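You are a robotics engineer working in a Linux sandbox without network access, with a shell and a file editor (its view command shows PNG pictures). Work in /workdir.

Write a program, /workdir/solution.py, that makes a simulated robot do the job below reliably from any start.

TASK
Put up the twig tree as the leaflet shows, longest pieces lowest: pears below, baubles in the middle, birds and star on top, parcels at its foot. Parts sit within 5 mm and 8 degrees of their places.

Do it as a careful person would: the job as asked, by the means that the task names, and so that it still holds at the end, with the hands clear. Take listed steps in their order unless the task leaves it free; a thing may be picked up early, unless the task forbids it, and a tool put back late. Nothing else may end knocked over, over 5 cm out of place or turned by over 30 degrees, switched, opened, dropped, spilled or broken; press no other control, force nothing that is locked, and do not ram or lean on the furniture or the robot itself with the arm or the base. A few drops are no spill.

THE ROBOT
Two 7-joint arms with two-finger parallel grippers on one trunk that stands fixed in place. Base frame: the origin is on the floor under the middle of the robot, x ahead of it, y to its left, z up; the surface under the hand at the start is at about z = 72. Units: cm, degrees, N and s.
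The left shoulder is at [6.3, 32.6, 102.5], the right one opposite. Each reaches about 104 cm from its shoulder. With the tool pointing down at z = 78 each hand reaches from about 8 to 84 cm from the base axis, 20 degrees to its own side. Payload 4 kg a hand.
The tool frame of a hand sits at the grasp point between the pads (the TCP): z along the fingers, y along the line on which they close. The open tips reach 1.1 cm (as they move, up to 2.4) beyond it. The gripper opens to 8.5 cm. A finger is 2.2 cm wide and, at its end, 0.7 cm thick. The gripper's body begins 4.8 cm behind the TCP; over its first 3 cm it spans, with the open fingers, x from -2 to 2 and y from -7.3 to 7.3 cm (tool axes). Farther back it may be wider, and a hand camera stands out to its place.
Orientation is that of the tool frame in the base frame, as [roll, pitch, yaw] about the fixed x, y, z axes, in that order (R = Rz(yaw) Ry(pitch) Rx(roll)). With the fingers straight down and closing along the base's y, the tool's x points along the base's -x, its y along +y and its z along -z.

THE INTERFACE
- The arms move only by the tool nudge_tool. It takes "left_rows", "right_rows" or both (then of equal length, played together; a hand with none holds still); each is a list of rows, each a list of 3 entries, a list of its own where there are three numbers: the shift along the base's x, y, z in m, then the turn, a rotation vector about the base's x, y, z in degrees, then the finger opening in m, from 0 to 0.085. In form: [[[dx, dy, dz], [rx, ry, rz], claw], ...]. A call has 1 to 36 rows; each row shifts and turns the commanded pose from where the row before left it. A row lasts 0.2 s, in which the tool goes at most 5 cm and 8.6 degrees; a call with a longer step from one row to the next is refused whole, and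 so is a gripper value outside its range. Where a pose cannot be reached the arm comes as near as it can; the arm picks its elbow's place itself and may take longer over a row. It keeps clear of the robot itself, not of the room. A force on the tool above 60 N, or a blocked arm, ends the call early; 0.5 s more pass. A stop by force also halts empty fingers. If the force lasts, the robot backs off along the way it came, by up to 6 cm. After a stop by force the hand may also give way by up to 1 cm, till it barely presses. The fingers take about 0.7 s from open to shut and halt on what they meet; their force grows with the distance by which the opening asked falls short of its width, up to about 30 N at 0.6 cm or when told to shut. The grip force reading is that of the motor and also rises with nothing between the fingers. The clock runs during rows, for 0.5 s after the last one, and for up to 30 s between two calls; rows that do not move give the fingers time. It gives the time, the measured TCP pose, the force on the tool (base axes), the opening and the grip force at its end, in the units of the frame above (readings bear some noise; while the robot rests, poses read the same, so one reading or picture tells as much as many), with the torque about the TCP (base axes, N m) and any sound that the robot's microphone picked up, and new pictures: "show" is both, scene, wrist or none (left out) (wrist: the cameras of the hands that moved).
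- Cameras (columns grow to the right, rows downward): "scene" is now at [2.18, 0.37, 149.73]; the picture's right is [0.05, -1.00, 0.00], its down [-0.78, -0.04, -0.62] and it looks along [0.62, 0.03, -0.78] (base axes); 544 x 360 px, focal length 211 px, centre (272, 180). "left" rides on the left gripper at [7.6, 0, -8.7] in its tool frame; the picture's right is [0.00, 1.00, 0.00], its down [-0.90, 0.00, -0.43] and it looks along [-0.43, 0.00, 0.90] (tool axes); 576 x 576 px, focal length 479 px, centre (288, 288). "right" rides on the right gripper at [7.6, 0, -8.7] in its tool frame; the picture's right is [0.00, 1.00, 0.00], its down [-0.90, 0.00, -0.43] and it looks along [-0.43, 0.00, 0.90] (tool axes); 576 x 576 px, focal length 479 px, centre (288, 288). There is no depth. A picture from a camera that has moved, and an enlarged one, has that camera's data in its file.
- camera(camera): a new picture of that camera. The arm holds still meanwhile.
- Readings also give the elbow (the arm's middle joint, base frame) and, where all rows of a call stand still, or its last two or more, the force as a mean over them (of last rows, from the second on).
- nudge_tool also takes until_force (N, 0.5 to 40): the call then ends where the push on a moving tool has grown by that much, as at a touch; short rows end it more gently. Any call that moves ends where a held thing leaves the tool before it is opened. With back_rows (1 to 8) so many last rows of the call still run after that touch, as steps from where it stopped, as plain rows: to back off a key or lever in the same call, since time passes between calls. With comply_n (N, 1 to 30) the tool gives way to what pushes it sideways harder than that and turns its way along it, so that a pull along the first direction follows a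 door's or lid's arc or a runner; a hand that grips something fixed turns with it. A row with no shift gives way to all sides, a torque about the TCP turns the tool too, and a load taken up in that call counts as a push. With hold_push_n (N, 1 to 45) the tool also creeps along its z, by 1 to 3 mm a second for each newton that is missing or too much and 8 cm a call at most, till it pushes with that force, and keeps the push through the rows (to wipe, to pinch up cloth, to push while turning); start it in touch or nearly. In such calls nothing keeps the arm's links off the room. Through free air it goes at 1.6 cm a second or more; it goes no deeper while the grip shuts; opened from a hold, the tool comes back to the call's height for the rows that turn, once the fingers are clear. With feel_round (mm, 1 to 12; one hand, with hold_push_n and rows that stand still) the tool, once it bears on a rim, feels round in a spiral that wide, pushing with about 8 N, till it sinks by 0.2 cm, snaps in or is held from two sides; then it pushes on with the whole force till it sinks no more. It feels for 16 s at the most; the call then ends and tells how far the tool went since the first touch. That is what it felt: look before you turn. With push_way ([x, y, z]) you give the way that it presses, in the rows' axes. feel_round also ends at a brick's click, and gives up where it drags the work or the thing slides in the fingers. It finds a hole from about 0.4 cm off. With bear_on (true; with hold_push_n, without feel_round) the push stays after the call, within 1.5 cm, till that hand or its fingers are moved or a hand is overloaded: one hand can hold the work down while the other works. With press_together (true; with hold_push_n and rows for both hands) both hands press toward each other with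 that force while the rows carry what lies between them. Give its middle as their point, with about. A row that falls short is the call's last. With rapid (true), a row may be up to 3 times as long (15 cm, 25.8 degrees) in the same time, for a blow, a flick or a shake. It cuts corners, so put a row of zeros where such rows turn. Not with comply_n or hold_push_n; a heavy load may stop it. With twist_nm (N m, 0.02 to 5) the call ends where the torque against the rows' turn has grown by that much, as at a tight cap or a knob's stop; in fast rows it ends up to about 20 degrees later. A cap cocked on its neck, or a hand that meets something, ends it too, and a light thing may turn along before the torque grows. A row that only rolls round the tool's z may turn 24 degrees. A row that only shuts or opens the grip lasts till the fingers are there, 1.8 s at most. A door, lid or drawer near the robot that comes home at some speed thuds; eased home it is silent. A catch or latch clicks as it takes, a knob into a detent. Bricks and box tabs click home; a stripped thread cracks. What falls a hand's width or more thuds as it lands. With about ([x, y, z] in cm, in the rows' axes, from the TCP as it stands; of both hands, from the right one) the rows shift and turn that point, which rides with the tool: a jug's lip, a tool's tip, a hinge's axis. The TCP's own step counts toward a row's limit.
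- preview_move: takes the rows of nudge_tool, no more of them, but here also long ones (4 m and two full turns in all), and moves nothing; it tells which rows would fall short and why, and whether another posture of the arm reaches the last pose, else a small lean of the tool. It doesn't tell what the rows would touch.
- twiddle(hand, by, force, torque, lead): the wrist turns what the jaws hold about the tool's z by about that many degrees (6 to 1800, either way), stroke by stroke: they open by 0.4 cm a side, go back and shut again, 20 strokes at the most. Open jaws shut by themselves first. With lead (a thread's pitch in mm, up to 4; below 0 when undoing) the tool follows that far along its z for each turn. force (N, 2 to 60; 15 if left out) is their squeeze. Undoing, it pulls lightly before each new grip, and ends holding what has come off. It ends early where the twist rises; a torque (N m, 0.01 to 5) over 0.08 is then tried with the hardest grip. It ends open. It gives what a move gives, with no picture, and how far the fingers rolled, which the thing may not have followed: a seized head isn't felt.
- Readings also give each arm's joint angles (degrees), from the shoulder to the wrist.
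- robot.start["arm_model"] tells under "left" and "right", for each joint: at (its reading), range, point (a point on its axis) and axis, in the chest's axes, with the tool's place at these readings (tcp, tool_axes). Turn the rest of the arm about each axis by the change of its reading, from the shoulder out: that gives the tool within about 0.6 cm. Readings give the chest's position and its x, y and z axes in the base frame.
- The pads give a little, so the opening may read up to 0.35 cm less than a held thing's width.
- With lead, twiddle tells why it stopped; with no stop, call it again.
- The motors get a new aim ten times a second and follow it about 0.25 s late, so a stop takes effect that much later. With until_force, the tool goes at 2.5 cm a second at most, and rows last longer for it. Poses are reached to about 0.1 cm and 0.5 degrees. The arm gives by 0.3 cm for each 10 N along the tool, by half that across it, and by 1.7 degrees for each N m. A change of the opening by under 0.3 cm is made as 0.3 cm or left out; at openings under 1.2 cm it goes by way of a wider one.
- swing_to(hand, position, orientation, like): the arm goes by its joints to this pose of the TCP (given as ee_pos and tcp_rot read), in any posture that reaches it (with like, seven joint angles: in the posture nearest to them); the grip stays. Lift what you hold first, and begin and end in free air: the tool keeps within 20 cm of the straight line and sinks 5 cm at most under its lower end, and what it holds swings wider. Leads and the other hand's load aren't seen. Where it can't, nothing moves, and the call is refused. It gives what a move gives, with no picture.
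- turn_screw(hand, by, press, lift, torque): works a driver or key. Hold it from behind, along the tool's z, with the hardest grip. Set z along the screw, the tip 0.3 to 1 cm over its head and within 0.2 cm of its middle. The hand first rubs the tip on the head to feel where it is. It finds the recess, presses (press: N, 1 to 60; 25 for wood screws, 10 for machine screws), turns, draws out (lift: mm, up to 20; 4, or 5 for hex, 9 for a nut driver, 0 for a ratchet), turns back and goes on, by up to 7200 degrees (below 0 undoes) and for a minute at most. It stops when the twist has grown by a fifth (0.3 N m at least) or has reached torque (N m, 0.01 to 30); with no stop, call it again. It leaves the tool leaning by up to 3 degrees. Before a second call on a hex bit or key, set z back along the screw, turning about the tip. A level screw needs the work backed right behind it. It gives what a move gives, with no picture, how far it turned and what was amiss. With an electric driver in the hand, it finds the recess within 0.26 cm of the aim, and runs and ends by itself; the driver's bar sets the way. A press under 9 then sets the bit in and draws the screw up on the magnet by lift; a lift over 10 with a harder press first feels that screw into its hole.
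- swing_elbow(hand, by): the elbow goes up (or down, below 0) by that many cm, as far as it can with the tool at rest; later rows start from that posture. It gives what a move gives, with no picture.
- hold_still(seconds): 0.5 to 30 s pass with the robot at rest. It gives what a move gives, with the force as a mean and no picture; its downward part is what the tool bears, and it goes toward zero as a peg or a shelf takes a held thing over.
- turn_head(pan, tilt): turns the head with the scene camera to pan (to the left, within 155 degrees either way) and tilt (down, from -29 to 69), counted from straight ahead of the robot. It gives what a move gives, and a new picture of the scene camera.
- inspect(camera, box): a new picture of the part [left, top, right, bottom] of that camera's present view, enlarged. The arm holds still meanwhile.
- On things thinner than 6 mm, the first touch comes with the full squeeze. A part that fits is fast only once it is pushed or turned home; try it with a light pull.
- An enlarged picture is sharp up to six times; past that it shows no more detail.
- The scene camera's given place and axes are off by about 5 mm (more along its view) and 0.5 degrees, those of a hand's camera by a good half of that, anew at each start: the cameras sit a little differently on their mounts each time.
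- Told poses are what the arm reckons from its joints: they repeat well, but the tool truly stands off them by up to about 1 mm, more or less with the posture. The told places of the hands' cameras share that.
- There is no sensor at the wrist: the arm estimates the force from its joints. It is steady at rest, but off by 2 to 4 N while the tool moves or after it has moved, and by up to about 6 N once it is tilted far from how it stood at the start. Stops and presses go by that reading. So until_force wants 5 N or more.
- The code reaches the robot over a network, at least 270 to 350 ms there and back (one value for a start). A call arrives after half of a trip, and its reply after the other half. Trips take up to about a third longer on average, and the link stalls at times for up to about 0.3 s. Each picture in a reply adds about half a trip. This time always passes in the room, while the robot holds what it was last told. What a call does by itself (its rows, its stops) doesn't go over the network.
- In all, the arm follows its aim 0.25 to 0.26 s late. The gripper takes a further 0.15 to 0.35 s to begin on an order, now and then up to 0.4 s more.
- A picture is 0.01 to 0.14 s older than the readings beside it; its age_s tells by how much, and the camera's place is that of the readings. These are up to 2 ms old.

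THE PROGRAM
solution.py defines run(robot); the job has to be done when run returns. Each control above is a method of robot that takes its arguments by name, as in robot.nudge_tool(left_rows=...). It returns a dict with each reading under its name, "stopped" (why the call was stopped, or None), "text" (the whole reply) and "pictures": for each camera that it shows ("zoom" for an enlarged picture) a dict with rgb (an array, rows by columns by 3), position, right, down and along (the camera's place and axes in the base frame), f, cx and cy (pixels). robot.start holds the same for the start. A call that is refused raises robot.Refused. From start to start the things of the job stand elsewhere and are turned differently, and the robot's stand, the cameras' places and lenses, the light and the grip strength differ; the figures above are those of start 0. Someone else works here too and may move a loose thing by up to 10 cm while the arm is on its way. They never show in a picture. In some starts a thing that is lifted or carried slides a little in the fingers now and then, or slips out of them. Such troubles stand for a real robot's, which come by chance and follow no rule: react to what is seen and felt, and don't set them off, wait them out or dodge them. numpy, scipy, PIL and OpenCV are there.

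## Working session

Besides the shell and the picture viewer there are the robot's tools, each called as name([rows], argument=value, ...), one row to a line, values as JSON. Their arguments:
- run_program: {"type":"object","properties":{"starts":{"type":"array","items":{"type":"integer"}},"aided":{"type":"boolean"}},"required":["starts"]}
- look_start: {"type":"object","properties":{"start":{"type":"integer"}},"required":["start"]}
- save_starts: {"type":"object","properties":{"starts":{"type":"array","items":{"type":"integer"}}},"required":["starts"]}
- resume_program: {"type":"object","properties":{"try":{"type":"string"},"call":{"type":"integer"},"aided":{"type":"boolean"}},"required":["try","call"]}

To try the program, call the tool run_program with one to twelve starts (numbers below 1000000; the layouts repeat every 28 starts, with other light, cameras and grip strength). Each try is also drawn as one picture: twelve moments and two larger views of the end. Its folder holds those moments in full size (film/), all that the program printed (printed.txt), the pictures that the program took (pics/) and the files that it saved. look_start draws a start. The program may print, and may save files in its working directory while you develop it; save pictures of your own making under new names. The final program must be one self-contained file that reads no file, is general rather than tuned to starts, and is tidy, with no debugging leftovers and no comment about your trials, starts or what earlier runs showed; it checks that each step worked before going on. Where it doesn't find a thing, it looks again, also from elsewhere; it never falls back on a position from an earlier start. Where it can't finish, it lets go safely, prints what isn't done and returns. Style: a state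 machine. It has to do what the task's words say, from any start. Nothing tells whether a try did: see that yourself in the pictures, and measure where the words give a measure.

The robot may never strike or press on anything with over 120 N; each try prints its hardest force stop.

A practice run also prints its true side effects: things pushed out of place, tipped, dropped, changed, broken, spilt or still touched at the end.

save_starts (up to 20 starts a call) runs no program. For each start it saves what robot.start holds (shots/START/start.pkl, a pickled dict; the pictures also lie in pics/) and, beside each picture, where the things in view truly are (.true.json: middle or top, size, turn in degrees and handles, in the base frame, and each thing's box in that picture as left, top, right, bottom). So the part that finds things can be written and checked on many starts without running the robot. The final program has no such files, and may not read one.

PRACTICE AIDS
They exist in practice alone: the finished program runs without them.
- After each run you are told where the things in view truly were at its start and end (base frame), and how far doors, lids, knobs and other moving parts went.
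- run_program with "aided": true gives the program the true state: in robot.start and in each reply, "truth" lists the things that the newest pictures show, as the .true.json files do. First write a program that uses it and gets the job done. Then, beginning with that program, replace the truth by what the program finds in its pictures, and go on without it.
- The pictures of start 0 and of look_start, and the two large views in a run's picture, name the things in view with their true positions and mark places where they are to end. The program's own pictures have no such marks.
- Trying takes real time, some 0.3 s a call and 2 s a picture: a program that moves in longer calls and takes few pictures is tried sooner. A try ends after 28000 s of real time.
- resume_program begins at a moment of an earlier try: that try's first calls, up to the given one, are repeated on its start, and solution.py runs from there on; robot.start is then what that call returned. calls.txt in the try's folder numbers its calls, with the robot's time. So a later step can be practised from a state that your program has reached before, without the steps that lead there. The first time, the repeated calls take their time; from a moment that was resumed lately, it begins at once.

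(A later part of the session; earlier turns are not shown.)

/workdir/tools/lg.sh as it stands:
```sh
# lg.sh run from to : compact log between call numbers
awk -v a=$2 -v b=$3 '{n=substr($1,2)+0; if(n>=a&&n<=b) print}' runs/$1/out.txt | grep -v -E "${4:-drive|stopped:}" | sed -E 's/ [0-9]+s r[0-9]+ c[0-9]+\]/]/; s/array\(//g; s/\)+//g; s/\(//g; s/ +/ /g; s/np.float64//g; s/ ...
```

View /workdir/view/a.png

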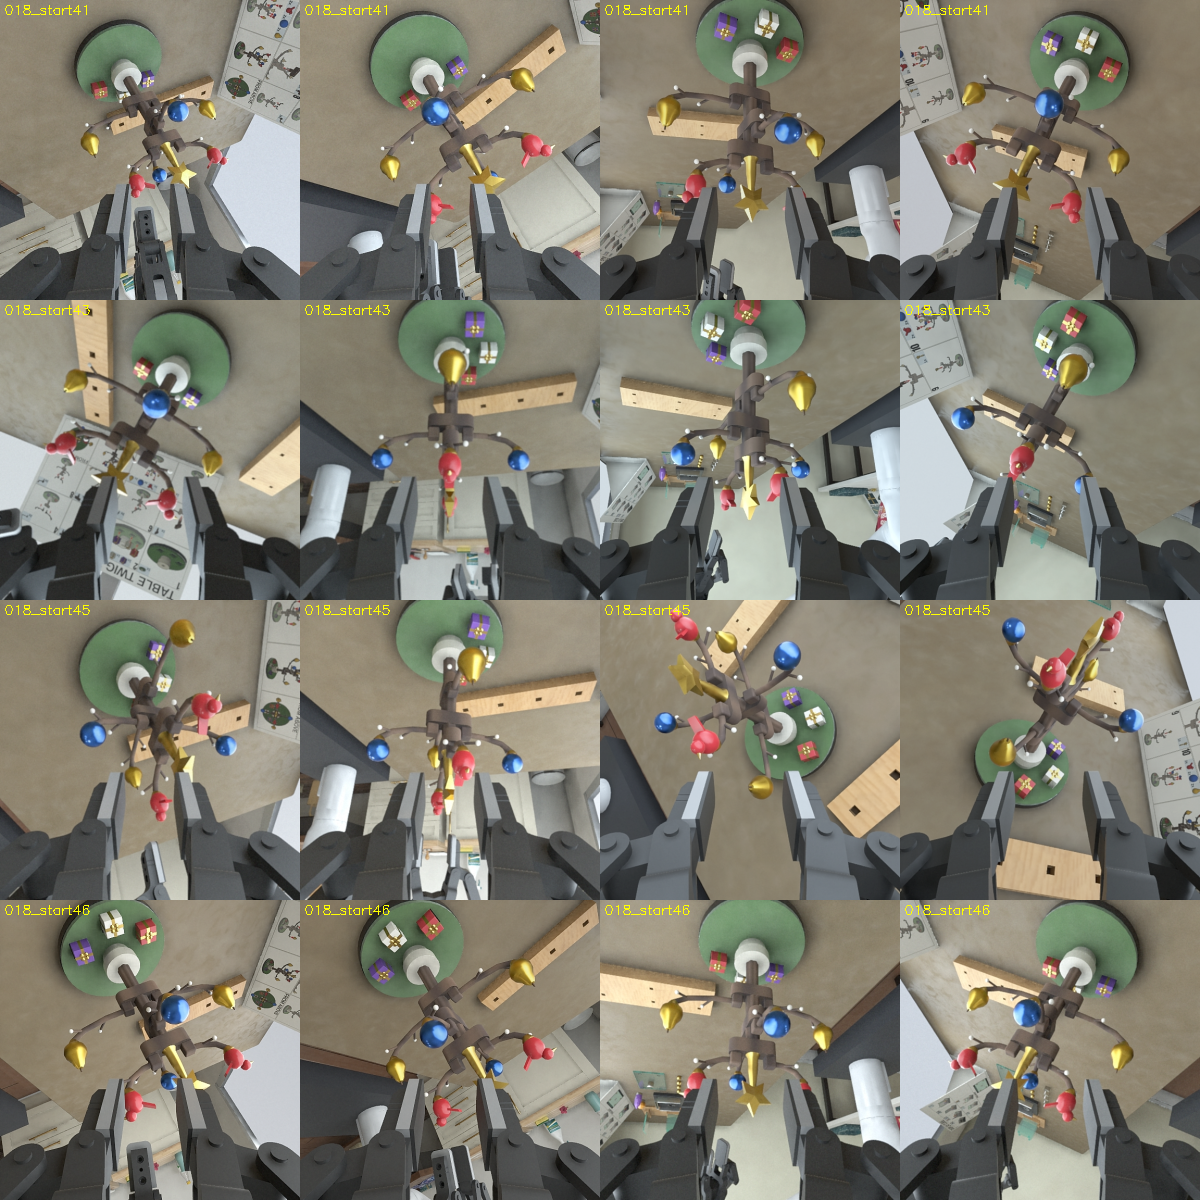

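```bash
cd /workdir && bash tools/lg.sh 018_start45 205 380 'stopped:|locate|confirm' | cut -c1-200
```

```text
[208] == VERIFY long branch
[208] loc 0.5s | long branch v76:0.80/122 v77:0.74/117 [.09 .01 .02 0.2 1.6 0.1] | long trunk piece v76:0.84/158 v77:0.70/89 [-.02 -.02 .02 -0.2 0.5 -0.1] cam[.01 .02 .04 0.0 0.0 0.0]
[208] SITS long branch [0.09 0. -0.02 0.09 1.7 -0.16]
[208] == CHOOSE long branch
[208] options [inf]
[208] == REARRANGE long branch
[208] == PICK_UP 
[208] pick long branch [58.39 22.44 73.73] 3.4 left 1.42 2.82 [-0.11 -0.05 -0.99]
[209] drive left 27 0.15714656517711717, 0.2243125417284325 [-31.1 71.1 -82.4 76.5 63.4 89.9 139.9] 74
[210] loc 0.0s | long branch v78:0.82/131 [-.07 -.12 .09 -0.2 1.3 0.1]
[212] grip left long branch 1.42 1.37 [-0.2 0. 2.1]
[213] == CARRY 
[213] == PUT_DOWN 
[214] loc 0.2s | long branch v79:0.72/108 [.01 -.30 .03 13.8 -0.2 6.9]
[215] drive left 18 0.09043333476310304, 0.2935686105033821 [-42.8 46.9 -62.4 115.4 58. 60.9 18.3] 42
[219] loc 0.2s | long branch v80:0.26/129 [.43 1.65 -.18 1.4 -1.2 -28.2]
[219] !! TROUBLE the long branch is not where it was 
[219] == RECOVER 
[220] == LOOK_AGAIN 
[221] drive left 9 0.16476076577479984, 0.12579855834219417 [-88.7 76. -96.8 104.6 51.2 73.4 108.9] 86
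[224] drive left 12 0.08628028335689611, 0.2958127016711557 [-58.3 50.4 -41.1 79.6 5.4 75.9 62.2] 32
[227] drive left 3 0.0912545361142737, 0.2136561548699083 [23.3 44.6 79.1 105.9 -52.5 79.5 117. ] -50
[229] drive left 18 0.1144792629240125, 0.20583402767892386 [104.6 -24.6 117.7 122.6 21. 37.4 138.6] 23
[231] loc 1.0s | long branch v81:0.20/128 v84:0.22/132 v83:0.17/125 v82:0.19/127 [-.05 .15 .81 2.7 19.7 -18.6]
[231] found ['long branch', 0.54, [49.93, 43.28, 72.64]] of 1
[231] == CHOOSE 
[231] options [3.3]
[231] == PICK_UP long branch
[231] pick long branch [49.93 43.28 72.64] 3.3 left 0.7 2.0999999999999996 [0.12 -0.18 -0.98]
[233] drive left 18 0.10669646826223167, 0.23393012848398273 [120.2 -37.1 138.2 118. 21.2 32.1 6.6] 23
[235] loc 0.4s | long branch v85:0.52/130 [-.09 .04 -.05 1.6 0.1 -0.6]
[237] grip left long branch 0.7 0.72 [0.2 -0.3 0.7]
[238] == CARRY long branch
[238] == HAND_OVER long branch
[239] drive right 20 0.14981175743562644, 0.22360673501966247 [-91.2 31.5 -86.3 97.4 31.6 73.7 -89.5] 42
[241] drive left 12 0.06286335612833853, 1.2074182697257333e-06 [82.7 -29.9 90. 100.3 30. 73.2 -87.7] 40
[241] !! TROUBLE the left arm finds no way 
[241] == RECOVER long branch
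[243] == CHOOSE long branch
[243] == CARRY long branch
[243] == HAND_OVER long branch
[244] drive left 2 0.03208896756404229, 0.1414213712957867 [82.8 -30. 90.1 100.3 30.1 73.1 -87.7] 40
[244] !! TROUBLE the left arm finds no way 
[244] == RECOVER long branch
[246] == CHOOSE long branch
[246] == CARRY long branch
[246] == HAND_OVER long branch
[247] drive left 2 0.07636287625089902, 0.2450201561433554 [82.6 -30. 90. 100.4 30.1 72.9 -88. ] 40
[247] !! TROUBLE the left arm finds no way 
[247] == RECOVER long branch
[249] == CHOOSE long branch
[249] == CARRY long branch
[249] == HAND_OVER long branch
[250] drive left 15 0.13131247489001754, 0.1212358846116127 [152.7 -81.8 86.7 89.8 39.9 52.4 -35.1] 88
[252] loc 0.3s | long branch v86:0.58/101 [-.04 -.14 -.01 -2.1 -0.1 -0.9]
[253] drive right 12 0.15649891233999777, 0.22124882522900788 [-36.2 37.8 -79.6 106.6 43.6 35.8 -91.2] 44
[255] loc 0.7s | long branch v87:0.83/112 v88:0.56/99 [.09 -.02 .06 -0.5 0.0 0.4] cam[.03 .08 .01 -0.1 0.0 -0.0]
[257] grip right long branch 1.3 1.29 [-1.2 0. 0.8]
[259] == CARRY long branch
[259] == PUT_DOWN long branch
[260] loc 0.0s | long branch v89:0.70/63 [-.00 -.00 .05 -0.0 -0.7 -0.0]
[261] drive right 8 0.05548601528708822, 0.16444255774858998 [-63.5 95.6 -95.9 108.3 68.5 65. -10.4] 99
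[266] loc 0.0s | long branch v90:0.64/129 [-.02 .14 -.00 -4.4 -0.4 -2.8]
[266] == CHOOSE long branch
[266] options [1.5]
[266] == PICK_UP long branch
[266] pick long branch [49.55 -27.86 73.49] 1.5 right 1.3 2.7 [0.05 0.68 -0.73]
[267] drive right 1 0.08977957683080584, 0.5421617671269241 [-64.2 71.3 -64.9 99.6 23.1 49.7 30.6] 60
[268] loc 0.0s | long branch v91:0.64/134 [.03 .01 .05 -0.1 0.1 -0.1]
[270] grip right long branch 1.3 1.33 [-1. -0.1 -0.4]
[271] == CARRY long branch
[271] == SEAT long branch
[273] drive left 15 0.10879196441724436, 0.37430549157939436 [87.2 -17.4 109.4 99.9 14.2 67.4 -70.3] 20
[275] drive right 13 0.06418333845448247, 0.5675820008816815 [18.7 53.3 -48.5 63.4 38.4 78.3 0.9] 40
[276] loc 0.1s | long branch v92:0.73/55 [-.05 -.02 .00 -0.0 -1.2 -0.0] | long trunk piece v92:0.94/166 [-.07 -.02 .01 0.1 0.4 0.0]
[278] drive left 11 0.15471407080355612, 0.4693813074969761 [121. -79.8 97.5 103.5 19. 45.9 -36.4] 78
[280] loc 0.1s | long branch v93:0.64/55 v94:0.67/80 [-.04 -.02 .04 -0.1 0.2 -0.1] | long trunk piece v93:0.94/153 v94:0.75/134 [-.07 .01 -.02 -0.2 0.7 -0.1] cam[.04 .02 .05 -0.0 0.1 0.0]
[280] hover [-0.01 0.07 0.07 -0.21 0.41 -0.22]
[281] push None [0.01 0.03 -0.02 0.2 -0.04 0.28] [-0.1 -2.1 3.4]
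[283] loc 0.1s | long branch v95:0.62/46 v96:0.67/33 [.03 -.02 -.03 -0.0 -0.4 0.2] | long trunk piece v95:0.79/122 v96:0.68/92 [-.03 -.04 -.06 0.0 0.6 0.1] cam[.04 .00 .04 -0.0 0.1 0.0]
[287] == VERIFY long branch
[287] loc 0.1s | long branch v97:0.76/117 v98:0.77/118 [.11 -.02 -.03 0.1 1.6 -0.4] | long trunk piece v97:0.94/138 v98:0.67/98 [-.10 .01 -.04 -0.2 0.3 -0.1] cam[.03 .01 .05 -0.0 0.0 0.0]
[287] SITS long branch [0.1 0.01 0.02 0.33 1.13 0.13]
[287] == CHOOSE long branch
[287] options [0.0]
[287] == PICK_UP medium trunk piece
[287] pick medium trunk piece [52.23 -10.53 74.2 ] 0.0 left 1.92 3.32 [-0. -0. -1.]
[289] drive right 20 0.06566489253198594, 0.49018248831432687 [-87.7 47.9 -104.2 97.3 48.6 87.6 -107.7] 68
[290] drive left 11 0.1595934510739613, 0.17315464868433392 [84.2 -20. 103.5 100.2 17.6 68. -74. ] 24
[291] !! TROUBLE the left arm finds no way 
[291] == RECOVER medium trunk piece
[292] == CHOOSE medium trunk piece
[292] options [0.2]
[292] == PICK_UP medium trunk piece
[292] pick medium trunk piece [52.23 -10.53 74.2 ] 0.2 right 1.92 3.32 [-0. -0. -1.]
[294] drive right 23 0.12862069442267207, 0.3068430973658173 [-9.8 72.7 -91.8 85.8 73. 93.2 13.2] 82
[295] loc 0.0s | medium trunk piece v99:0.75/204 [-.02 -.03 .04 0.0 -0.0 0.2]
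[297] grip right medium trunk piece 1.92 1.94 [-0.2 1. 1.9]
[298] == CARRY medium trunk piece
[298] == SEAT medium trunk piece
[299] drive right 19 0.1258394733983071, 0.4057967055475844 [17.2 61.9 -71.5 54.1 56.8 93. -94.5] 63
[300] loc 0.1s | medium trunk piece v100:0.67/183 [-.06 -.00 -.00 0.2 0.5 0.0] | long trunk piece v100:0.77/84 [-.04 -.01 .04 -0.1 0.1 0.2]
[302] drive left 11 0.12718802720707947, 0.17948073961032612 [141.1 -77.5 99.6 67.9 17.7 81.5 -57. ] 75
[304] loc 0.1s | medium trunk piece v101:0.64/182 v102:0.75/106 [.10 -.01 -.07 0.0 -0.6 0.1] | long trunk piece v101:0.74/72 v102:0.75/76 [-.02 .05 -.04 0.4 0.4 -0.2] cam[.02 .00 .08 -0.0 0.0 -0.1]
[304] hover [0.13 -0. -0.05 -0.08 -0.45 -0.03]
[305] push None [-0. -0.01 -0.02 -0.47 -0.04 -0.01] [0.3 0.2 2.9]
[307] loc 0.1s | medium trunk piece v103:0.67/182 v104:0.72/184 [-.05 .01 .03 0.2 0.2 -0.0] | long trunk piece v103:0.83/64 v104:0.67/64 [-.07 .01 .01 0.4 0.2 0.0] cam[.04 .02 .07 -0.0 0.1 0.0]
[311] == VERIFY medium trunk piece
[311] loc 0.1s | medium trunk piece v105:0.76/205 v106:0.76/256 [-.02 .01 .01 0.3 -0.3 0.1] | long trunk piece v105:0.86/57 v106:0.67/63 [-.01 .02 .00 0.4 0.1 -0.0] cam[.05 .03 .06 -0.0 0.1 0.0]
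[311] SITS medium trunk piece [-0.01 -0.01 0. 0.19 -0.16 0. ]
[311] == CHOOSE medium trunk piece
[311] options [3.9, inf, 4.0, 4.5]
[311] == PICK_UP medium branch
[311] pick medium branch [80.39 32.14 72.74] 3.9 left 0.7 2.0999999999999996 [0.21 -0.31 -0.93]
[312] drive left 11 0.14179400730994843, 0.1728269895250074 [142.2 -77.7 102. 60. 60. 68.6 6.4] 74
[313] loc 0.4s | medium branch v107:0.50/122 [-.02 -.11 -.10 -0.6 -0.2 1.2]
[313] !! TROUBLE the medium branch is not where it was 
[313] == RECOVER medium branch
[314] == LOOK_AGAIN medium branch
[315] drive left 3 0.12838585044468404, 0.24760328472447846 [123.2 -76. 95.2 78.5 55.6 55.9 -4.1] 78
[317] drive left 2 0.13947795991622006, 0.2120405401796141 [139.3 -76.8 96.7 45.8 49.2 80.8 6.2] 79
[319] drive left 4 0.06066359867010199, 0.3058428691002244 [158.9 -67.7 109. 43.3 61.5 86.7 -3.3] 64
[321] drive left 4 0.09967262733600143, 0.39051778788320085 [154.5 -50.5 121.9 104.5 96.9 54.9 -62.5] 41
[322] loc 0.1s | branch rack v111:0.96/116 v108:0.88/82 v110:0.91/80 v109:0.90/76 [.10 -.04 .12 -0.1 -0.2 0.2]
[322] loc 1.3s | medium branch v111:0.70/138 v108:0.65/115 v109:0.63/129 v110:0.56/128 [-.02 -.03 -.06 -0.3 0.2 0.3]
[322] loc 0.1s | medium branch v110:0.70/88 v108:0.64/78 v109:0.64/76 v111:0.71/51 [.02 -.01 .06 -0.1 0.7 0.1]
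[322] loc 0.0s | short branch [.00 .00 .00 0.0 0.0 0.0]
[322] == CHOOSE medium branch
[322] options [5.4, inf, 5.6, 4.4]
[322] == PICK_UP medium branch
[322] pick medium branch [68.3 41.89 73.54] 4.4 left 1.3 2.7 [0.09 -0.55 -0.83]
[323] drive left 12 0.08799368831336585, 0.1633026276893357 [129.1 -81. 103.6 52.5 40.9 80.4 -37. ] 74
[324] loc 0.0s | medium branch v112:0.78/144 [.14 -.00 -.00 0.2 -1.8 0.1]
[326] grip left medium branch 1.3 1.29 [-0.3 -1.1 -0.3]
[327] == CARRY medium branch
[327] == SEAT medium branch
[328] drive right 16 0.10776811372699288, 1.2074182697257333e-06 [-88.3 45.2 -101.4 97.3 46.2 85.2 -105. ] 64
[329] drive left 16 0.060570829428795034, 0.28027280117336983 [168.1 -48.7 102.8 90.2 58.9 69.3 -45.4] 53
[330] loc 0.1s | medium branch v113:0.87/144 [.00 -.00 -.04 -0.2 0.3 0.0] | medium trunk piece v113:0.72/90 [-.01 -.00 .02 0.1 -0.1 0.3]
[333] drive right 13 0.23522545895465177, 0.03455004333387041 [-26.8 66.7 -73.9 68.1 8.4 69.6 -99.2] 65
[335] loc 0.2s | medium branch v114:0.86/142 v115:0.74/124 [-.02 -.01 .02 -0.2 0.5 0.1] | medium trunk piece v114:0.70/78 v115:0.79/172 [.01 .02 -.01 0.1 -0.2 -0.1] cam[-.03 .00 .02 -0.0 -0.1 -0.0]
[335] hover [-0.06 0. 0.03 -0.33 0.67 0.1 ]
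[336] push None [0.03 0.06 -0.02 0.17 -0.27 -0.01] [-1.5 -1. 2. ]
[338] loc 0.2s | medium branch v116:0.88/143 v117:0.82/98 [.00 .00 -.00 -0.2 -0.0 -0.0] | medium trunk piece v116:0.87/82 v117:0.76/112 [.06 -.03 -.01 0.2 -0.1 0.5] cam[-.02 -.00 .02 0.0 -0.0 -0.0]
[342] == VERIFY medium branch
[342] loc 0.1s | medium branch v118:0.83/139 v119:0.80/115 [.04 .02 .03 -0.2 1.7 0.3] | medium trunk piece v118:0.84/184 v119:0.79/141 [.03 -.01 .03 0.0 -0.4 -0.1] cam[-.02 .02 .04 -0.0 -0.1 -0.0]
[342] SITS medium branch [0.09 0.02 0. -0.09 1.5 -0.26]
[342] == CHOOSE medium branch
[342] options [5.4]
[342] == PICK_UP medium branch
[342] pick medium branch [80.45 32.17 72.77] 5.4 left 0.7 2.0999999999999996 [0.22 -0.31 -0.93]
[343] drive left 11 0.19536078133142998, 0.3368378318768345 [141.9 -77.9 101.3 60.9 61. 68.1 6. ] 74
[344] loc 0.4s | medium branch v120:0.48/121 [-.00 -.11 -.03 -0.5 -0.4 1.3]
[344] !! TROUBLE the medium branch is not where it was 
[344] == RECOVER medium branch
[345] == LOOK_AGAIN medium branch
[346] drive left 3 0.09178789202237439, 0.2098644362934887 [123.4 -76.6 94.5 77.7 56. 57.1 -3.9] 79
[348] drive left 2 0.07221260471363881, 0.2811471478511061 [139.5 -77. 96.2 45.4 50. 81.3 6. ] 80
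[350] drive left 4 0.08495965982353111, 0.2579188625649187 [158.4 -67.8 108.3 43.9 62.1 86.4 -3.9] 65
[352] drive left 4 0.08439064340263945, 0.19281264526737796 [153.6 -51.3 120.4 104.6 97.4 55.6 -62.2] 43
[353] loc 0.2s | branch rack v124:0.96/115 v121:0.83/82 v123:0.87/80 v122:0.79/74 [.01 -.07 -.02 0.2 0.1 0.0]
[353] loc 1.4s | medium branch v121:0.59/117 v124:0.70/138 v122:0.62/127 v123:0.50/128 [-.05 .02 .03 -0.1 0.1 0.5]
[353] loc 0.0s | short branch [.00 .00 .00 0.0 0.0 0.0]
[353] == CHOOSE medium branch
[353] options [5.8]
[353] == PICK_UP medium branch
[353] pick medium branch [80.46 32.11 72.74] 5.8 left 0.7 2.0999999999999996 [-0.01 -0.21 -0.98]
[354] drive left 23 0.14393387296500565, 0.4375600940180868 [164.3 -78.8 121.9 18.5 43.9 91.9 -154.2] 54
[355] loc 0.0s | medium branch v125:0.67/100 [.06 -.01 -.04 -0.2 -0.8 -0.0]
[357] grip left medium branch 0.7 0.72 [0.2 -0.6 -0.1]
[358] == CARRY medium branch
[358] == HAND_OVER medium branch
[359] drive right 13 0.07069735077324117, 0.2828426707900716 [-90. 27.7 -80.9 97.1 27.1 71.7 -84.9] 36
[360] drive left 13 0.06710416360468403, 0.3605550001105767 [85.1 -41.3 78.5 100.6 41.9 81.5 -101.1] 58
[360] !! TROUBLE the left arm finds no way 
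[360] == RECOVER medium branch
[362] == CHOOSE medium branch
[362] == CARRY medium branch
[362] == HAND_OVER medium branch
[363] drive left 2 0.060185106727549106, 0.24502016260502607 [85.5 -41.6 78.5 100.4 42.1 81.8 -100.8] 58
[363] !! TROUBLE the left arm finds no way 
[363] == RECOVER medium branch
[365] == CHOOSE medium branch
[365] == CARRY medium branch
[365] == HAND_OVER medium branch
[366] drive left 2 0.13697307302803544, 0.22360678144687918 [85.4 -41.3 79. 100.4 41.8 81.4 -100.4] 57
[366] !! TROUBLE the left arm finds no way 
[366] == RECOVER medium branch
[368] == CHOOSE medium branch
[368] == CARRY medium branch
[368] == HAND_OVER medium branch
[369] drive left 2 0.039480305194735305, 0.5381268510609223 [85.5 -41.6 78.8 100.1 41.7 82. -100.9] 58
[369] !! TROUBLE the left arm finds no way 
[369] == RECOVER medium branch
[371] == CHOOSE medium branch
[371] == CARRY medium branch
[371] == PUT_DOWN medium branch
[372] loc 0.0s | medium branch v126:0.65/69 [.01 -.01 -.06 -0.4 -0.5 -0.7]
[374] drive left 17 0.16862136206546177, 0.18740224455434237 [100.9 -66.1 71.7 109.8 60.5 88.5 5.9] 85
[376] == RECOVER medium branch
[378] == LOOK_AGAIN medium branch
[380] drive left 2 0.058749776939777384, 0.20369966639165094 [87.2 -63.1 86.3 114.1 49. 65.5 121.9] 72
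```

```bash
cd /workdir && cat src/e_arm.py src/f_route.py
```

```text
# ---------------------------------------------------------------------------
# The arms: kinematics, and the robot's controls.
# ---------------------------------------------------------------------------

UPPER_ARM, FOREARM, WRIST_TO_TCP = 42.08, 31.43, 30.95
JOINT_LOW = np.array([-172, -123, -172, 14, -172, 10, -171])
JOINT_HIGH = np.array([172, 123, 172, 142, 172, 114, 171])
SWIVEL = 55.0
DOWN = np.diag([-1.0, 1.0, -1.0])
CAMERA = pose((7.635, 0, -8.665), frame((-0.4302, 0, 0.9024), (-0.9024, 0, -0.4302)))
MOUNT_SLACK = (0.4, 0.4, 0.6, 0.5, 0.5, 0.5)


class Arm:
    """One arm with its hand and camera. `mount` is how the camera sits otherwise than it is told to,
    and `offset` how far the whole hand stands off its told place."""

    def __init__(self, robot, name):
        self.robot, self.name = robot, name
        self.side = 1 if name == "left" else -1
        model = robot.start["arm_model"][name]
        chest = pose(robot.start["chest position"], np.transpose(robot.start["chest axes"]))
        self.rest_joints = np.array(model["at"], float)
        self.rest_points, self.rest_axes = apply(chest, model["point"]), unit(model["axis"]) @ chest[:3, :3].T
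        self.rest_tool = chest @ pose(model["tcp"], frame(model["tool_axes"][2], model["tool_axes"][1]))
        self.skews = np.cross(np.eye(3), self.rest_axes[:, None])
        self.shoulder = self.rest_points[1]
        self.home = pose((40, 54 * self.side, 104), turn(EY * -8) @ turn(EZ * -90 * self.side) @ DOWN)
        self.mount, self.offset = np.eye(4), np.zeros(3)
        self.other = self.load = self.hold = self.fingers = None
        self.bias, self.sightings = np.zeros(3), 0
        self.read(robot.start)
        self.agree_with(View(robot.start["pictures"][name], self))
        self.opening = min(self.width, 8.5)

    def read(self, reply):
        def reading(key):
            return np.array(reply[f"{self.name}_{key}"], float)

        rot = Rotation.from_euler("xyz", reading("tcp_rot"), degrees=True).as_matrix()
        self.tool = pose(reading("ee_pos") + self.bias + self.offset, rot)
        self.joints = reading("joint angles")
        self.width = float(reading("width"))
        self.force = reading("wrist_force")  #D

    def corrected(self, camera):
        return shifted(camera @ self.mount, self.offset)

    def agree_with(self, view):
        """Takes the tool's pose from a new picture's camera, and learns the steady bias of the readings from that."""
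        tool = shifted(view.told @ inv(CAMERA), self.offset)
        self.sightings += 1
        self.bias = self.bias + (tool - self.tool)[:3, 3] / min(self.sightings, 8)
        self.tool = tool

    @property
    def load_pose(self):
        return self.tool @ inv(self.hold.tool)

    def holds_on(self):
        """Whether the fingers are still kept apart by their load."""
        return self.width > max(self.hold.width - 0.6, 0.25)

    def chain(self, joints):
        """The tool's pose, and a point on each joint's axis, and those axes."""
        change = np.radians(joints - self.rest_joints)[:, None, None]
        links = np.tile(np.eye(4), (7, 1, 1))
        links[:, :3, :3] += np.sin(change) * self.skews + (1 - np.cos(change)) * self.skews @ self.skews
        links[:, :3, 3] = self.rest_points - (links[:, :3, :3] @ self.rest_points[..., None])[..., 0]
        for k in range(1, 7):
            links[k] = links[k - 1] @ links[k]
        points = (links[:, :3, :3] @ self.rest_points[..., None])[..., 0] + links[:, :3, 3]
        return links[6] @ self.rest_tool, points, (links[:, :3, :3] @ self.rest_axes[..., None])[..., 0]

    def swivel_axes(self, wrist):
        line = unit(wrist - self.shoulder)
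        up = unit(EZ - line[..., 2:] * line)
        return line, up, self.side * np.cross(up, line)

    def swivel(self, joints):
        """How far the elbow leans outward from its highest place."""
        elbow, wrist = self.chain(joints)[1][[3, 5]]
        _, up, out = self.swivel_axes(wrist)
        return float(np.degrees(np.arctan2((elbow - self.shoulder) @ out, (elbow - self.shoulder) @ up)))

    def postures(self, tools, swivel=SWIVEL):
        """Joint angles, to a few degrees, for a stack of tool poses. Out of reach, the elbow's angle is 0."""
        def between(a, b, axis):
            return np.arctan2((np.cross(a, b) * axis).sum(-1), (a * b).sum(-1))

        tools = np.asarray(tools)
        hand = tools[..., :3, 2]
        wrist = tools[..., :3, 3] - WRIST_TO_TCP * hand
        span = np.linalg.norm(wrist - self.shoulder, axis=-1, keepdims=True).clip(12, UPPER_ARM + FOREARM - 1e-3)
        line, up, out = self.swivel_axes(wrist)
        along = (UPPER_ARM ** 2 - FOREARM ** 2 + span ** 2) / (2 * span)
        cos, sin, _ = bearing(swivel)
        upper = unit(along * line + np.sqrt(UPPER_ARM ** 2 - along ** 2) * (cos * up + sin * out))
        fore = unit(span * line - UPPER_ARM * upper)
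        hinges = [unit(np.cross(a, b)) for a, b in ((EZ, upper), (upper, fore), (fore, hand))]
        return [-self.side, 1, self.side, 1, self.side, 1, self.side] * np.degrees(np.stack([
            between(EY, hinges[0], EZ), between(EZ, upper, hinges[0]), between(hinges[0], hinges[1], upper),
            between(upper, fore, hinges[1]), between(hinges[1], hinges[2], fore), between(fore, hand, hinges[2]),
            between(hinges[2], -tools[..., :3, 1], hand)], -1))

    def ease(self, tools):
        """By how many degrees the joints stay clear of their limits over the usual range of the elbow;
        less where the wrist comes near the robot's trunk."""
        wrist = tools[..., :2, 3] - WRIST_TO_TCP * tools[..., :2, 2]
        rooms = [joint_room(self.postures(tools, SWIVEL + more)) for more in (-10, 10)]
        return np.min(rooms + [3 * (np.linalg.norm(wrist, axis=-1) - 27), 3 * (wrist[..., 0] - 14)], axis=0)

    def follow(self, joints, path):
        """The postures along a path, as the robot picks them (least joint motion); None past a limit."""
        postures = []
        for target in path:
            for share in (0.5, 1.0):
                tool, points, axes = self.chain(joints)
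                jacobian = np.hstack([np.cross(axes, tool[:3, 3] - points), axes]).T
                error = np.r_[target[:3, 3] - tool[:3, 3], cv2.Rodrigues(target[:3, :3] @ tool[:3, :3].T)[0][:, 0]]
                joints = joints + share * np.degrees(jacobian.T @ np.linalg.solve(jacobian @ jacobian.T, error))
            if joint_room(joints) < min(0, joint_room(self.joints) - 0.5):
                return None
            postures.append(joints)
        return postures

    def spine(self, tool, joints=None):
        """Points along the arm's links, from the middle of the upper arm to the back of the hand;
        in the usual posture for this pose unless another is given."""
        points = self.chain(self.postures(tool) if joints is None else joints)[1]
        corners = [points[2], points[3], apply(tool, -WRIST_TO_TCP * EZ), apply(tool, -20 * EZ)]
        return np.vstack([np.linspace(a, b, n) for a, b, n in zip(corners, corners[1:], (5, 8, 4))])

    def call(self, control, **arguments):
        try:
            reply = getattr(self.robot, control)(**arguments)
        except self.robot.Refused as refusal:
            raise Trouble(f"{control} was refused: {refusal}") from refusal
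        for arm in (self, self.other):
            if f"{arm.name}_ee_pos" in reply:
                arm.read(reply)
        return reply

    def play(self, path, **options):
        """Runs through these poses, a row each. Returns why the robot stopped early, or None."""
        poses = [self.tool] + list(path)
        rows = [[((b[:3, 3] - a[:3, 3]) / 100).tolist(), turn_vector(b[:3, :3] @ a[:3, :3].T).tolist(),
                 self.opening / 100] for a, b in zip(poses, poses[1:])]
        for k in range(0, len(rows), 36):
            stopped = self.call("nudge_tool", **{f"{self.name}_rows": rows[k:k + 36]}, **options)["stopped"]
            if stopped:
                return stopped
        return None

    def slide(self, target, step=2.0, **options):
        """Goes straight to a pose."""
        return self.play(glide(self.tool, target, step, min(8.0, 4 * step)), **options)

    def grip(self, opening):
        self.opening = float(np.clip(opening, 0, 8.5))
        self.play([self.tool])

    def swing(self, target):
        """Goes to a pose by its joints, to end in the usual posture."""
        self.call("swing_to", hand=self.name, position=target[:3, 3].tolist(),
                  orientation=Rotation.from_matrix(target[:3, :3]).as_euler("xyz", degrees=True).tolist(),
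                  like=self.postures(target).tolist())

    def set_elbow(self, joints):
        """Swings the elbow to where it is in this posture."""
        rise = self.chain(joints)[1][3, 2] - self.chain(self.joints)[1][3, 2]
        if abs(rise) > 1:
            self.call("swing_elbow", hand=self.name, by=float(rise))

    def masks(self):
        """This arm as (shape, pose), for what it hides in a picture."""
        elbow, wrist = self.chain(self.joints)[1][[3, 5]]
        links = [(rod(elbow, wrist, 6, 5.5, 8), BLACK), (rod(wrist, apply(self.tool, (0, 0, -20)), 5.5, 4.5, 8), BLACK)]
        return [(gripper(self.width), self.tool), (Shape(links), np.eye(4))]

    def clouds(self):
        """This arm and its load as something to keep clear of."""
        hand = apply(self.tool, gripper(np.ceil(self.width)).skin(1.2))
        clouds = [(self.spine(self.tool, self.joints), 7.0), (hand, 0.5)]
        return clouds + [(apply(self.load_pose, self.load.kind.shape.skin(0.45)), 0.3)] if self.load else clouds

    def picture(self, target=None, radius=0.0):
        """A picture from this hand, enlarged to show `radius` around the target if one is given."""
        zoom, lens = 1, self.robot.start["pictures"][self.name]
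        size = len(lens["rgb"])
        if target is not None:
            local = apply(inv(self.tool @ CAMERA @ self.mount), target)
            zoom = max([1] + [z for z in (1.5, 2, 3, 4) if size / z > 2 * radius * lens["f"] / local[2]])
        if zoom > 1:
            side = int(size / zoom)
            corner = np.clip(size / 2 + lens["f"] * local[:2] / local[2] - side / 2, 0, size - side).astype(int)
            shot = self.call("inspect", camera=self.name, box=[*corner.tolist(), *(corner + side).tolist()])
            picture = shot["pictures"]["zoom"]
        else:
            picture = self.call("camera", camera=self.name)["pictures"][self.name]
        view = View(picture, self)
        self.agree_with(view)
        view.masks = [(gripper(self.width), self.tool)] + self.other.masks()
        DEV.view(view)  #D
        return view

    def look_at_fingers(self):
        """Finds roughly how the camera sits, from a picture of the half shut fingers."""
        self.grip(3.0)
        view, found = self.picture(), []
        view.masks, self.fingers = [], Body(finger_shape(self.width), self.tool, [view], FIXED)
        for guess in itertools.product((0, -0.4, 0.4), (0, -0.4, 0.4), (0,)):
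            view.pose = view.told @ pose(guess)
            fit([self.fingers], (0.5, 0.3, 0.2, 0.1, 0.05, 0.03), loose=[([view], MOUNT_SLACK)], count=300)
            found.append((self.fingers.score, view.pose))
            if self.fingers.score > 0.88:
                break
        self.mount = inv(view.told) @ max(found, key=lambda pair: pair[0])[1]
        DEV.log("fingers", self.name, max(f[0] for f in found), len(found), show(self.mount))  #D
        self.grip(8.5)

    def sight_base(self, base, views):
        """Finds closely how the camera sits, from its fingers and these views. Returns the base's pose as seen."""
        [view] = self.fingers.views
        view.pose = view.told @ self.mount
        body = Body(*base.solid, views, (1, 1, 1, 0.1, 0.1, 3))
        [change] = fit([self.fingers, body], (0.6, 0.4, 0.2, 0.1, 0.06, 0.04),
                       loose=[([view] + views, MOUNT_SLACK)], count=300)
        DEV.log("sight", self.name, np.array([hits.mean() for hits in body.hits.values()]), show(self.mount @ change), body.pose[:3, 3], self.fingers.score)  #D
        if sum(hits.mean() > CONFIRMED for hits in body.hits.values()) < 3:
            raise Trouble("the base is not seen well")
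        self.mount = self.mount @ change
        return body.pose


def joint_room(joints):
    return np.minimum(joints - JOINT_LOW, JOINT_HIGH - joints).min(-1)


def swing_and_roll(a, b):
    """The turn from pose a to pose b: the swing of the z axis (a rotation vector), and the roll about it."""
    swing = swing_between(a[:3, 2], b[:3, 2])
    return swing, yaw_of((turn(swing) @ a[:3, :3]).T @ b[:3, :3])


def glide(a, b, step=4.0, turn_step=8.0, laps=0):
    """Poses on the straight way from a to b, with `laps` more full turns about the tool's axis."""
    swing, roll = swing_and_roll(a, b)
    roll += 360 * laps
    shift = b[:3, 3] - a[:3, 3]
    count = int(max(np.linalg.norm(shift) / step, np.hypot(np.linalg.norm(swing), roll) / turn_step)) + 1
    return [pose(a[:3, 3] + t * shift, turn(t * swing) @ a[:3, :3] @ turn(t * roll * EZ))
            for t in np.arange(1, count + 1) / count]


# ---------------------------------------------------------------------------
# Keeping clear of things, and finding ways through the air.
# ---------------------------------------------------------------------------

AMPLE = 3.0
ROBOT_FRONT = 17.0


class Clutter:
    """What stands around, as clouds of (points, pad): each point keeps things off by its pad.
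    Unless it is `free`, the table and the robot's trunk count as well."""

    def __init__(self, clouds, free=False):
        self.free = free
        self.points = np.vstack([points for points, _ in clouds]).astype(np.float32)
        self.pads = np.concatenate([np.full(len(points), pad, np.float32) for points, pad in clouds])
        self.squares = (self.points ** 2).sum(1)

    def room(self, shape, place, table=True):
        """How far a shape at this pose stays from everything, up to AMPLE."""
        centre = apply(place, shape.centre).astype(np.float32)
        near = self.squares - 2 * self.points @ centre + centre @ centre < (shape.radius + AMPLE + self.pads) ** 2
        local, pads = apply(inv(place), self.points[near]), self.pads[near]
        near = (np.abs(local - shape.centre) - shape.half).max(1, initial=0) < AMPLE + pads
        room = (shape.heights(local[near]) - pads[near]).min(initial=AMPLE)
        if self.free:
            return float(room)
        low = apply(place, shape.firm_points).min(0)
        return float(min(room, low[0] - ROBOT_FRONT, low[2] - TABLE if table else AMPLE))

    def arm_room(self, spine):
        high = self.points[:, 2] + self.pads > spine[:, 2].min() - 6 - AMPLE
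        spans = cdist(spine, self.points[high]) - self.pads[high]
        return float(min(spans.min(initial=99), spine[:, 2].min() - TABLE) - 6)

    def hand_room(self, arm, tool):
        """The room around a hand at this pose, with what it carries."""
        room = self.room(gripper(max(arm.width, arm.opening)), tool)
        return min(room, self.room(arm.load.kind.shape, tool @ inv(arm.hold.tool))) if arm.load else room


class Router:
    """Finds a way for an arm to a goal. A route is a list of legs, each a posture to set out from and a path."""

    def __init__(self, arm, goal, clutter):
        self.arm, self.start, self.goal, self.clutter = arm, arm.tool, goal, clutter
        self.ends = [(end, max(clutter.hand_room(arm, end), -1)) for end in (arm.tool, goal)]
        self.arm_need = min(1.0, clutter.arm_room(arm.spine(arm.tool, arm.joints)) - 0.3)
        self._lines = {}

    def line(self, a, b):
        """The straight path between two poses, rolling so that the last joint keeps off its stop; None if blocked."""
        def clear(tool):
            need = min(room - 0.2 * abs(room) + (gap(tool, end)[0] / 14) ** 3 for end, room in self.ends)
            return self.clutter.hand_room(arm, tool) > min(need, 1.5) - 0.03

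        arm, key = self.arm, a.tobytes() + b.tobytes()
        if key not in self._lines:
            rolls = arm.postures([a, b])[:, 6]
            if a is self.start:
                rolls[0] = arm.joints[6]
            laps = round((arm.side * (rolls[1] - rolls[0]) - swing_and_roll(a, b)[1]) / 360)
            path = glide(a, b, laps=laps)
            within_reach = joint_room(arm.postures(path) * [1, 1, 1, 1, 1, 1, 0]).min() > -12
            self._lines[key] = path if within_reach and all(map(clear, glide(a, b, 2.0, 6, laps))) else None
        return self._lines[key]

    def detours(self):
        """Lists of poses to pass through, the plain ones first."""
        def raised(end, z, back):
            inward = unit((centre - end[:3, 3]) * [1, 1, 0])
            return shifted(end, back * inward + max(z - end[2, 3], 0) * EZ)

        start, goal, rng = self.start, self.goal, np.random.default_rng(0)
        centre, top = np.array([40, 30 * self.arm.side, 100]), max(start[2, 3], goal[2, 3])
        yield []
        for z, back in ((top, 0), (top + 5, 0), (top + 10, 0), (top + 5, 10), (top + 16, 5), (top + 10, 20), (106, 12)):
            first, last = raised(start, z, back), raised(goal, z, back)
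            yield from ([first], [last], [first, last])
        moves = [far * way for way in [EZ, *directions(40)[:24]] for far in (7, 16)]
        firsts = [way for way in [backed(start, 8)] + [shifted(start, by) for by in moves] if self.line(start, way)]
        lasts = [way for way in [backed(goal, 8)] + [shifted(goal, by) for by in moves] if self.line(way, goal)]
        for k in range(240 if firsts and lasts else 0):
            first, last = firsts[rng.integers(len(firsts))], lasts[rng.integers(len(lasts))]
            middle = centre + rng.uniform(-1, 1, 3) * [14, 30, 12]
            between = [[], [pose(middle, start[:3, :3]), pose(middle, goal[:3, :3])],
                       [raised(end, *rng.uniform((95, 0), (114, 15))) for end in (first, last)],
                       [pose(middle, DOWN @ turn(EZ * rng.uniform(-180, 180)))]]
            yield [first, *between[k % 4], last]

    def leg(self, joints, tool, path):
        """A posture at this pose from which the arm follows the path well, and the posture at its end; or None."""
        arm, ways = self.arm, []
        swivel = arm.swivel(joints)
        for wanted in (None, SWIVEL, 80, 35):
            start = joints
            if wanted and abs(wanted - swivel) > 10 and swivel > 0:
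                guess = joints + wrap(arm.postures(tool, wanted) - arm.postures(tool, swivel))
                start = (arm.follow(guess, [tool] * 2) or [None])[-1]
            elif wanted:
                continue
            postures = start is not None and arm.follow(start, path)
            passed = [(tool, start), *zip(path[::-2], postures[::-2])] if postures else []
            if passed and all(self.clutter.arm_room(arm.spine(*stance)) > self.arm_need for stance in passed):
                ways.append((max(abs(arm.swivel(q) - SWIVEL) for q in postures[::-3]), start, postures[-1]))
                if ways[-1][0] < 28:
                    break
        stray, start, end = min(ways, key=lambda way: way[0], default=(np.inf, None, None))
        return (None if start is joints else start, end) if stray < max(46, abs(swivel - SWIVEL) + 3) else None

    def legs(self, joints, tool, path):
        """The legs along a path, and the posture at its end; or None. A long path may be taken in halves."""
        leg = self.leg(joints, tool, path)
        if leg:
            return [(leg[0], path)], leg[1]
        half = len(path) // 2
        first = half > 6 and self.legs(joints, tool, path[:half])
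        second = first and self.legs(first[1], path[half - 1], path[half:])
        return (first[0] + second[0], second[1]) if second else None

    def route(self, then=(), tries=None):
        """A route from whose end the arm can go on through the poses `then`; or None. Its last leg has no path."""
        onward = [tool for a, b in zip([self.goal, *then], then) for tool in glide(a, b)] or [self.goal]
        for between in itertools.islice(self.detours(), tries):
            between = [corner for corner in between if min(max(gap(corner, end)) for end, _ in self.ends) > 0.01]
            corners = [self.start, *between, self.goal]
            if not all(self.line(a, b) for a, b in zip(corners, corners[1:])):
                continue
            joints, route = self.arm.joints, []
            for a, b in zip(corners, corners[1:]):
                found = self.legs(joints, a, self.line(a, b))
                if not found:
                    break
                route, joints = route + found[0], found[1]
            last = found and self.leg(joints, self.goal, onward)
            if last:
                return route + [(last[0], [])]
        return None
```

```bash
cd /workdir && sed -n '221,232p' runs/018_start45/calls.txt | cut -c1-260; grep -h "swing_elbow" runs/01[78]*/calls.txt | wc -l; grep -h "drive" runs/01[78]*/out.txt | awk '{print $NF}' | sort -n | uniq -c | head -20
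```

```text
221 470.4 s nudge_tool
222 472.4 s swing_elbow
223 472.7 s camera
224 476.1 s nudge_tool
225 476.4 s camera
226 481.1 s swing_elbow
227 482.5 s nudge_tool
228 482.8 s camera
229 488.9 s nudge_tool
230 490.5 s swing_elbow
231 490.8 s camera
232 495.9 s swing_elbow
341
      1 -50
      1 4
      1 9
      1 10
      1 11
      3 12
      5 13
      4 14
      3 15
      2 16
      1 17
      1 18
      6 19
     11 20
      2 21
      2 23
      2 24
      3 25
      5 26
      6 27
```

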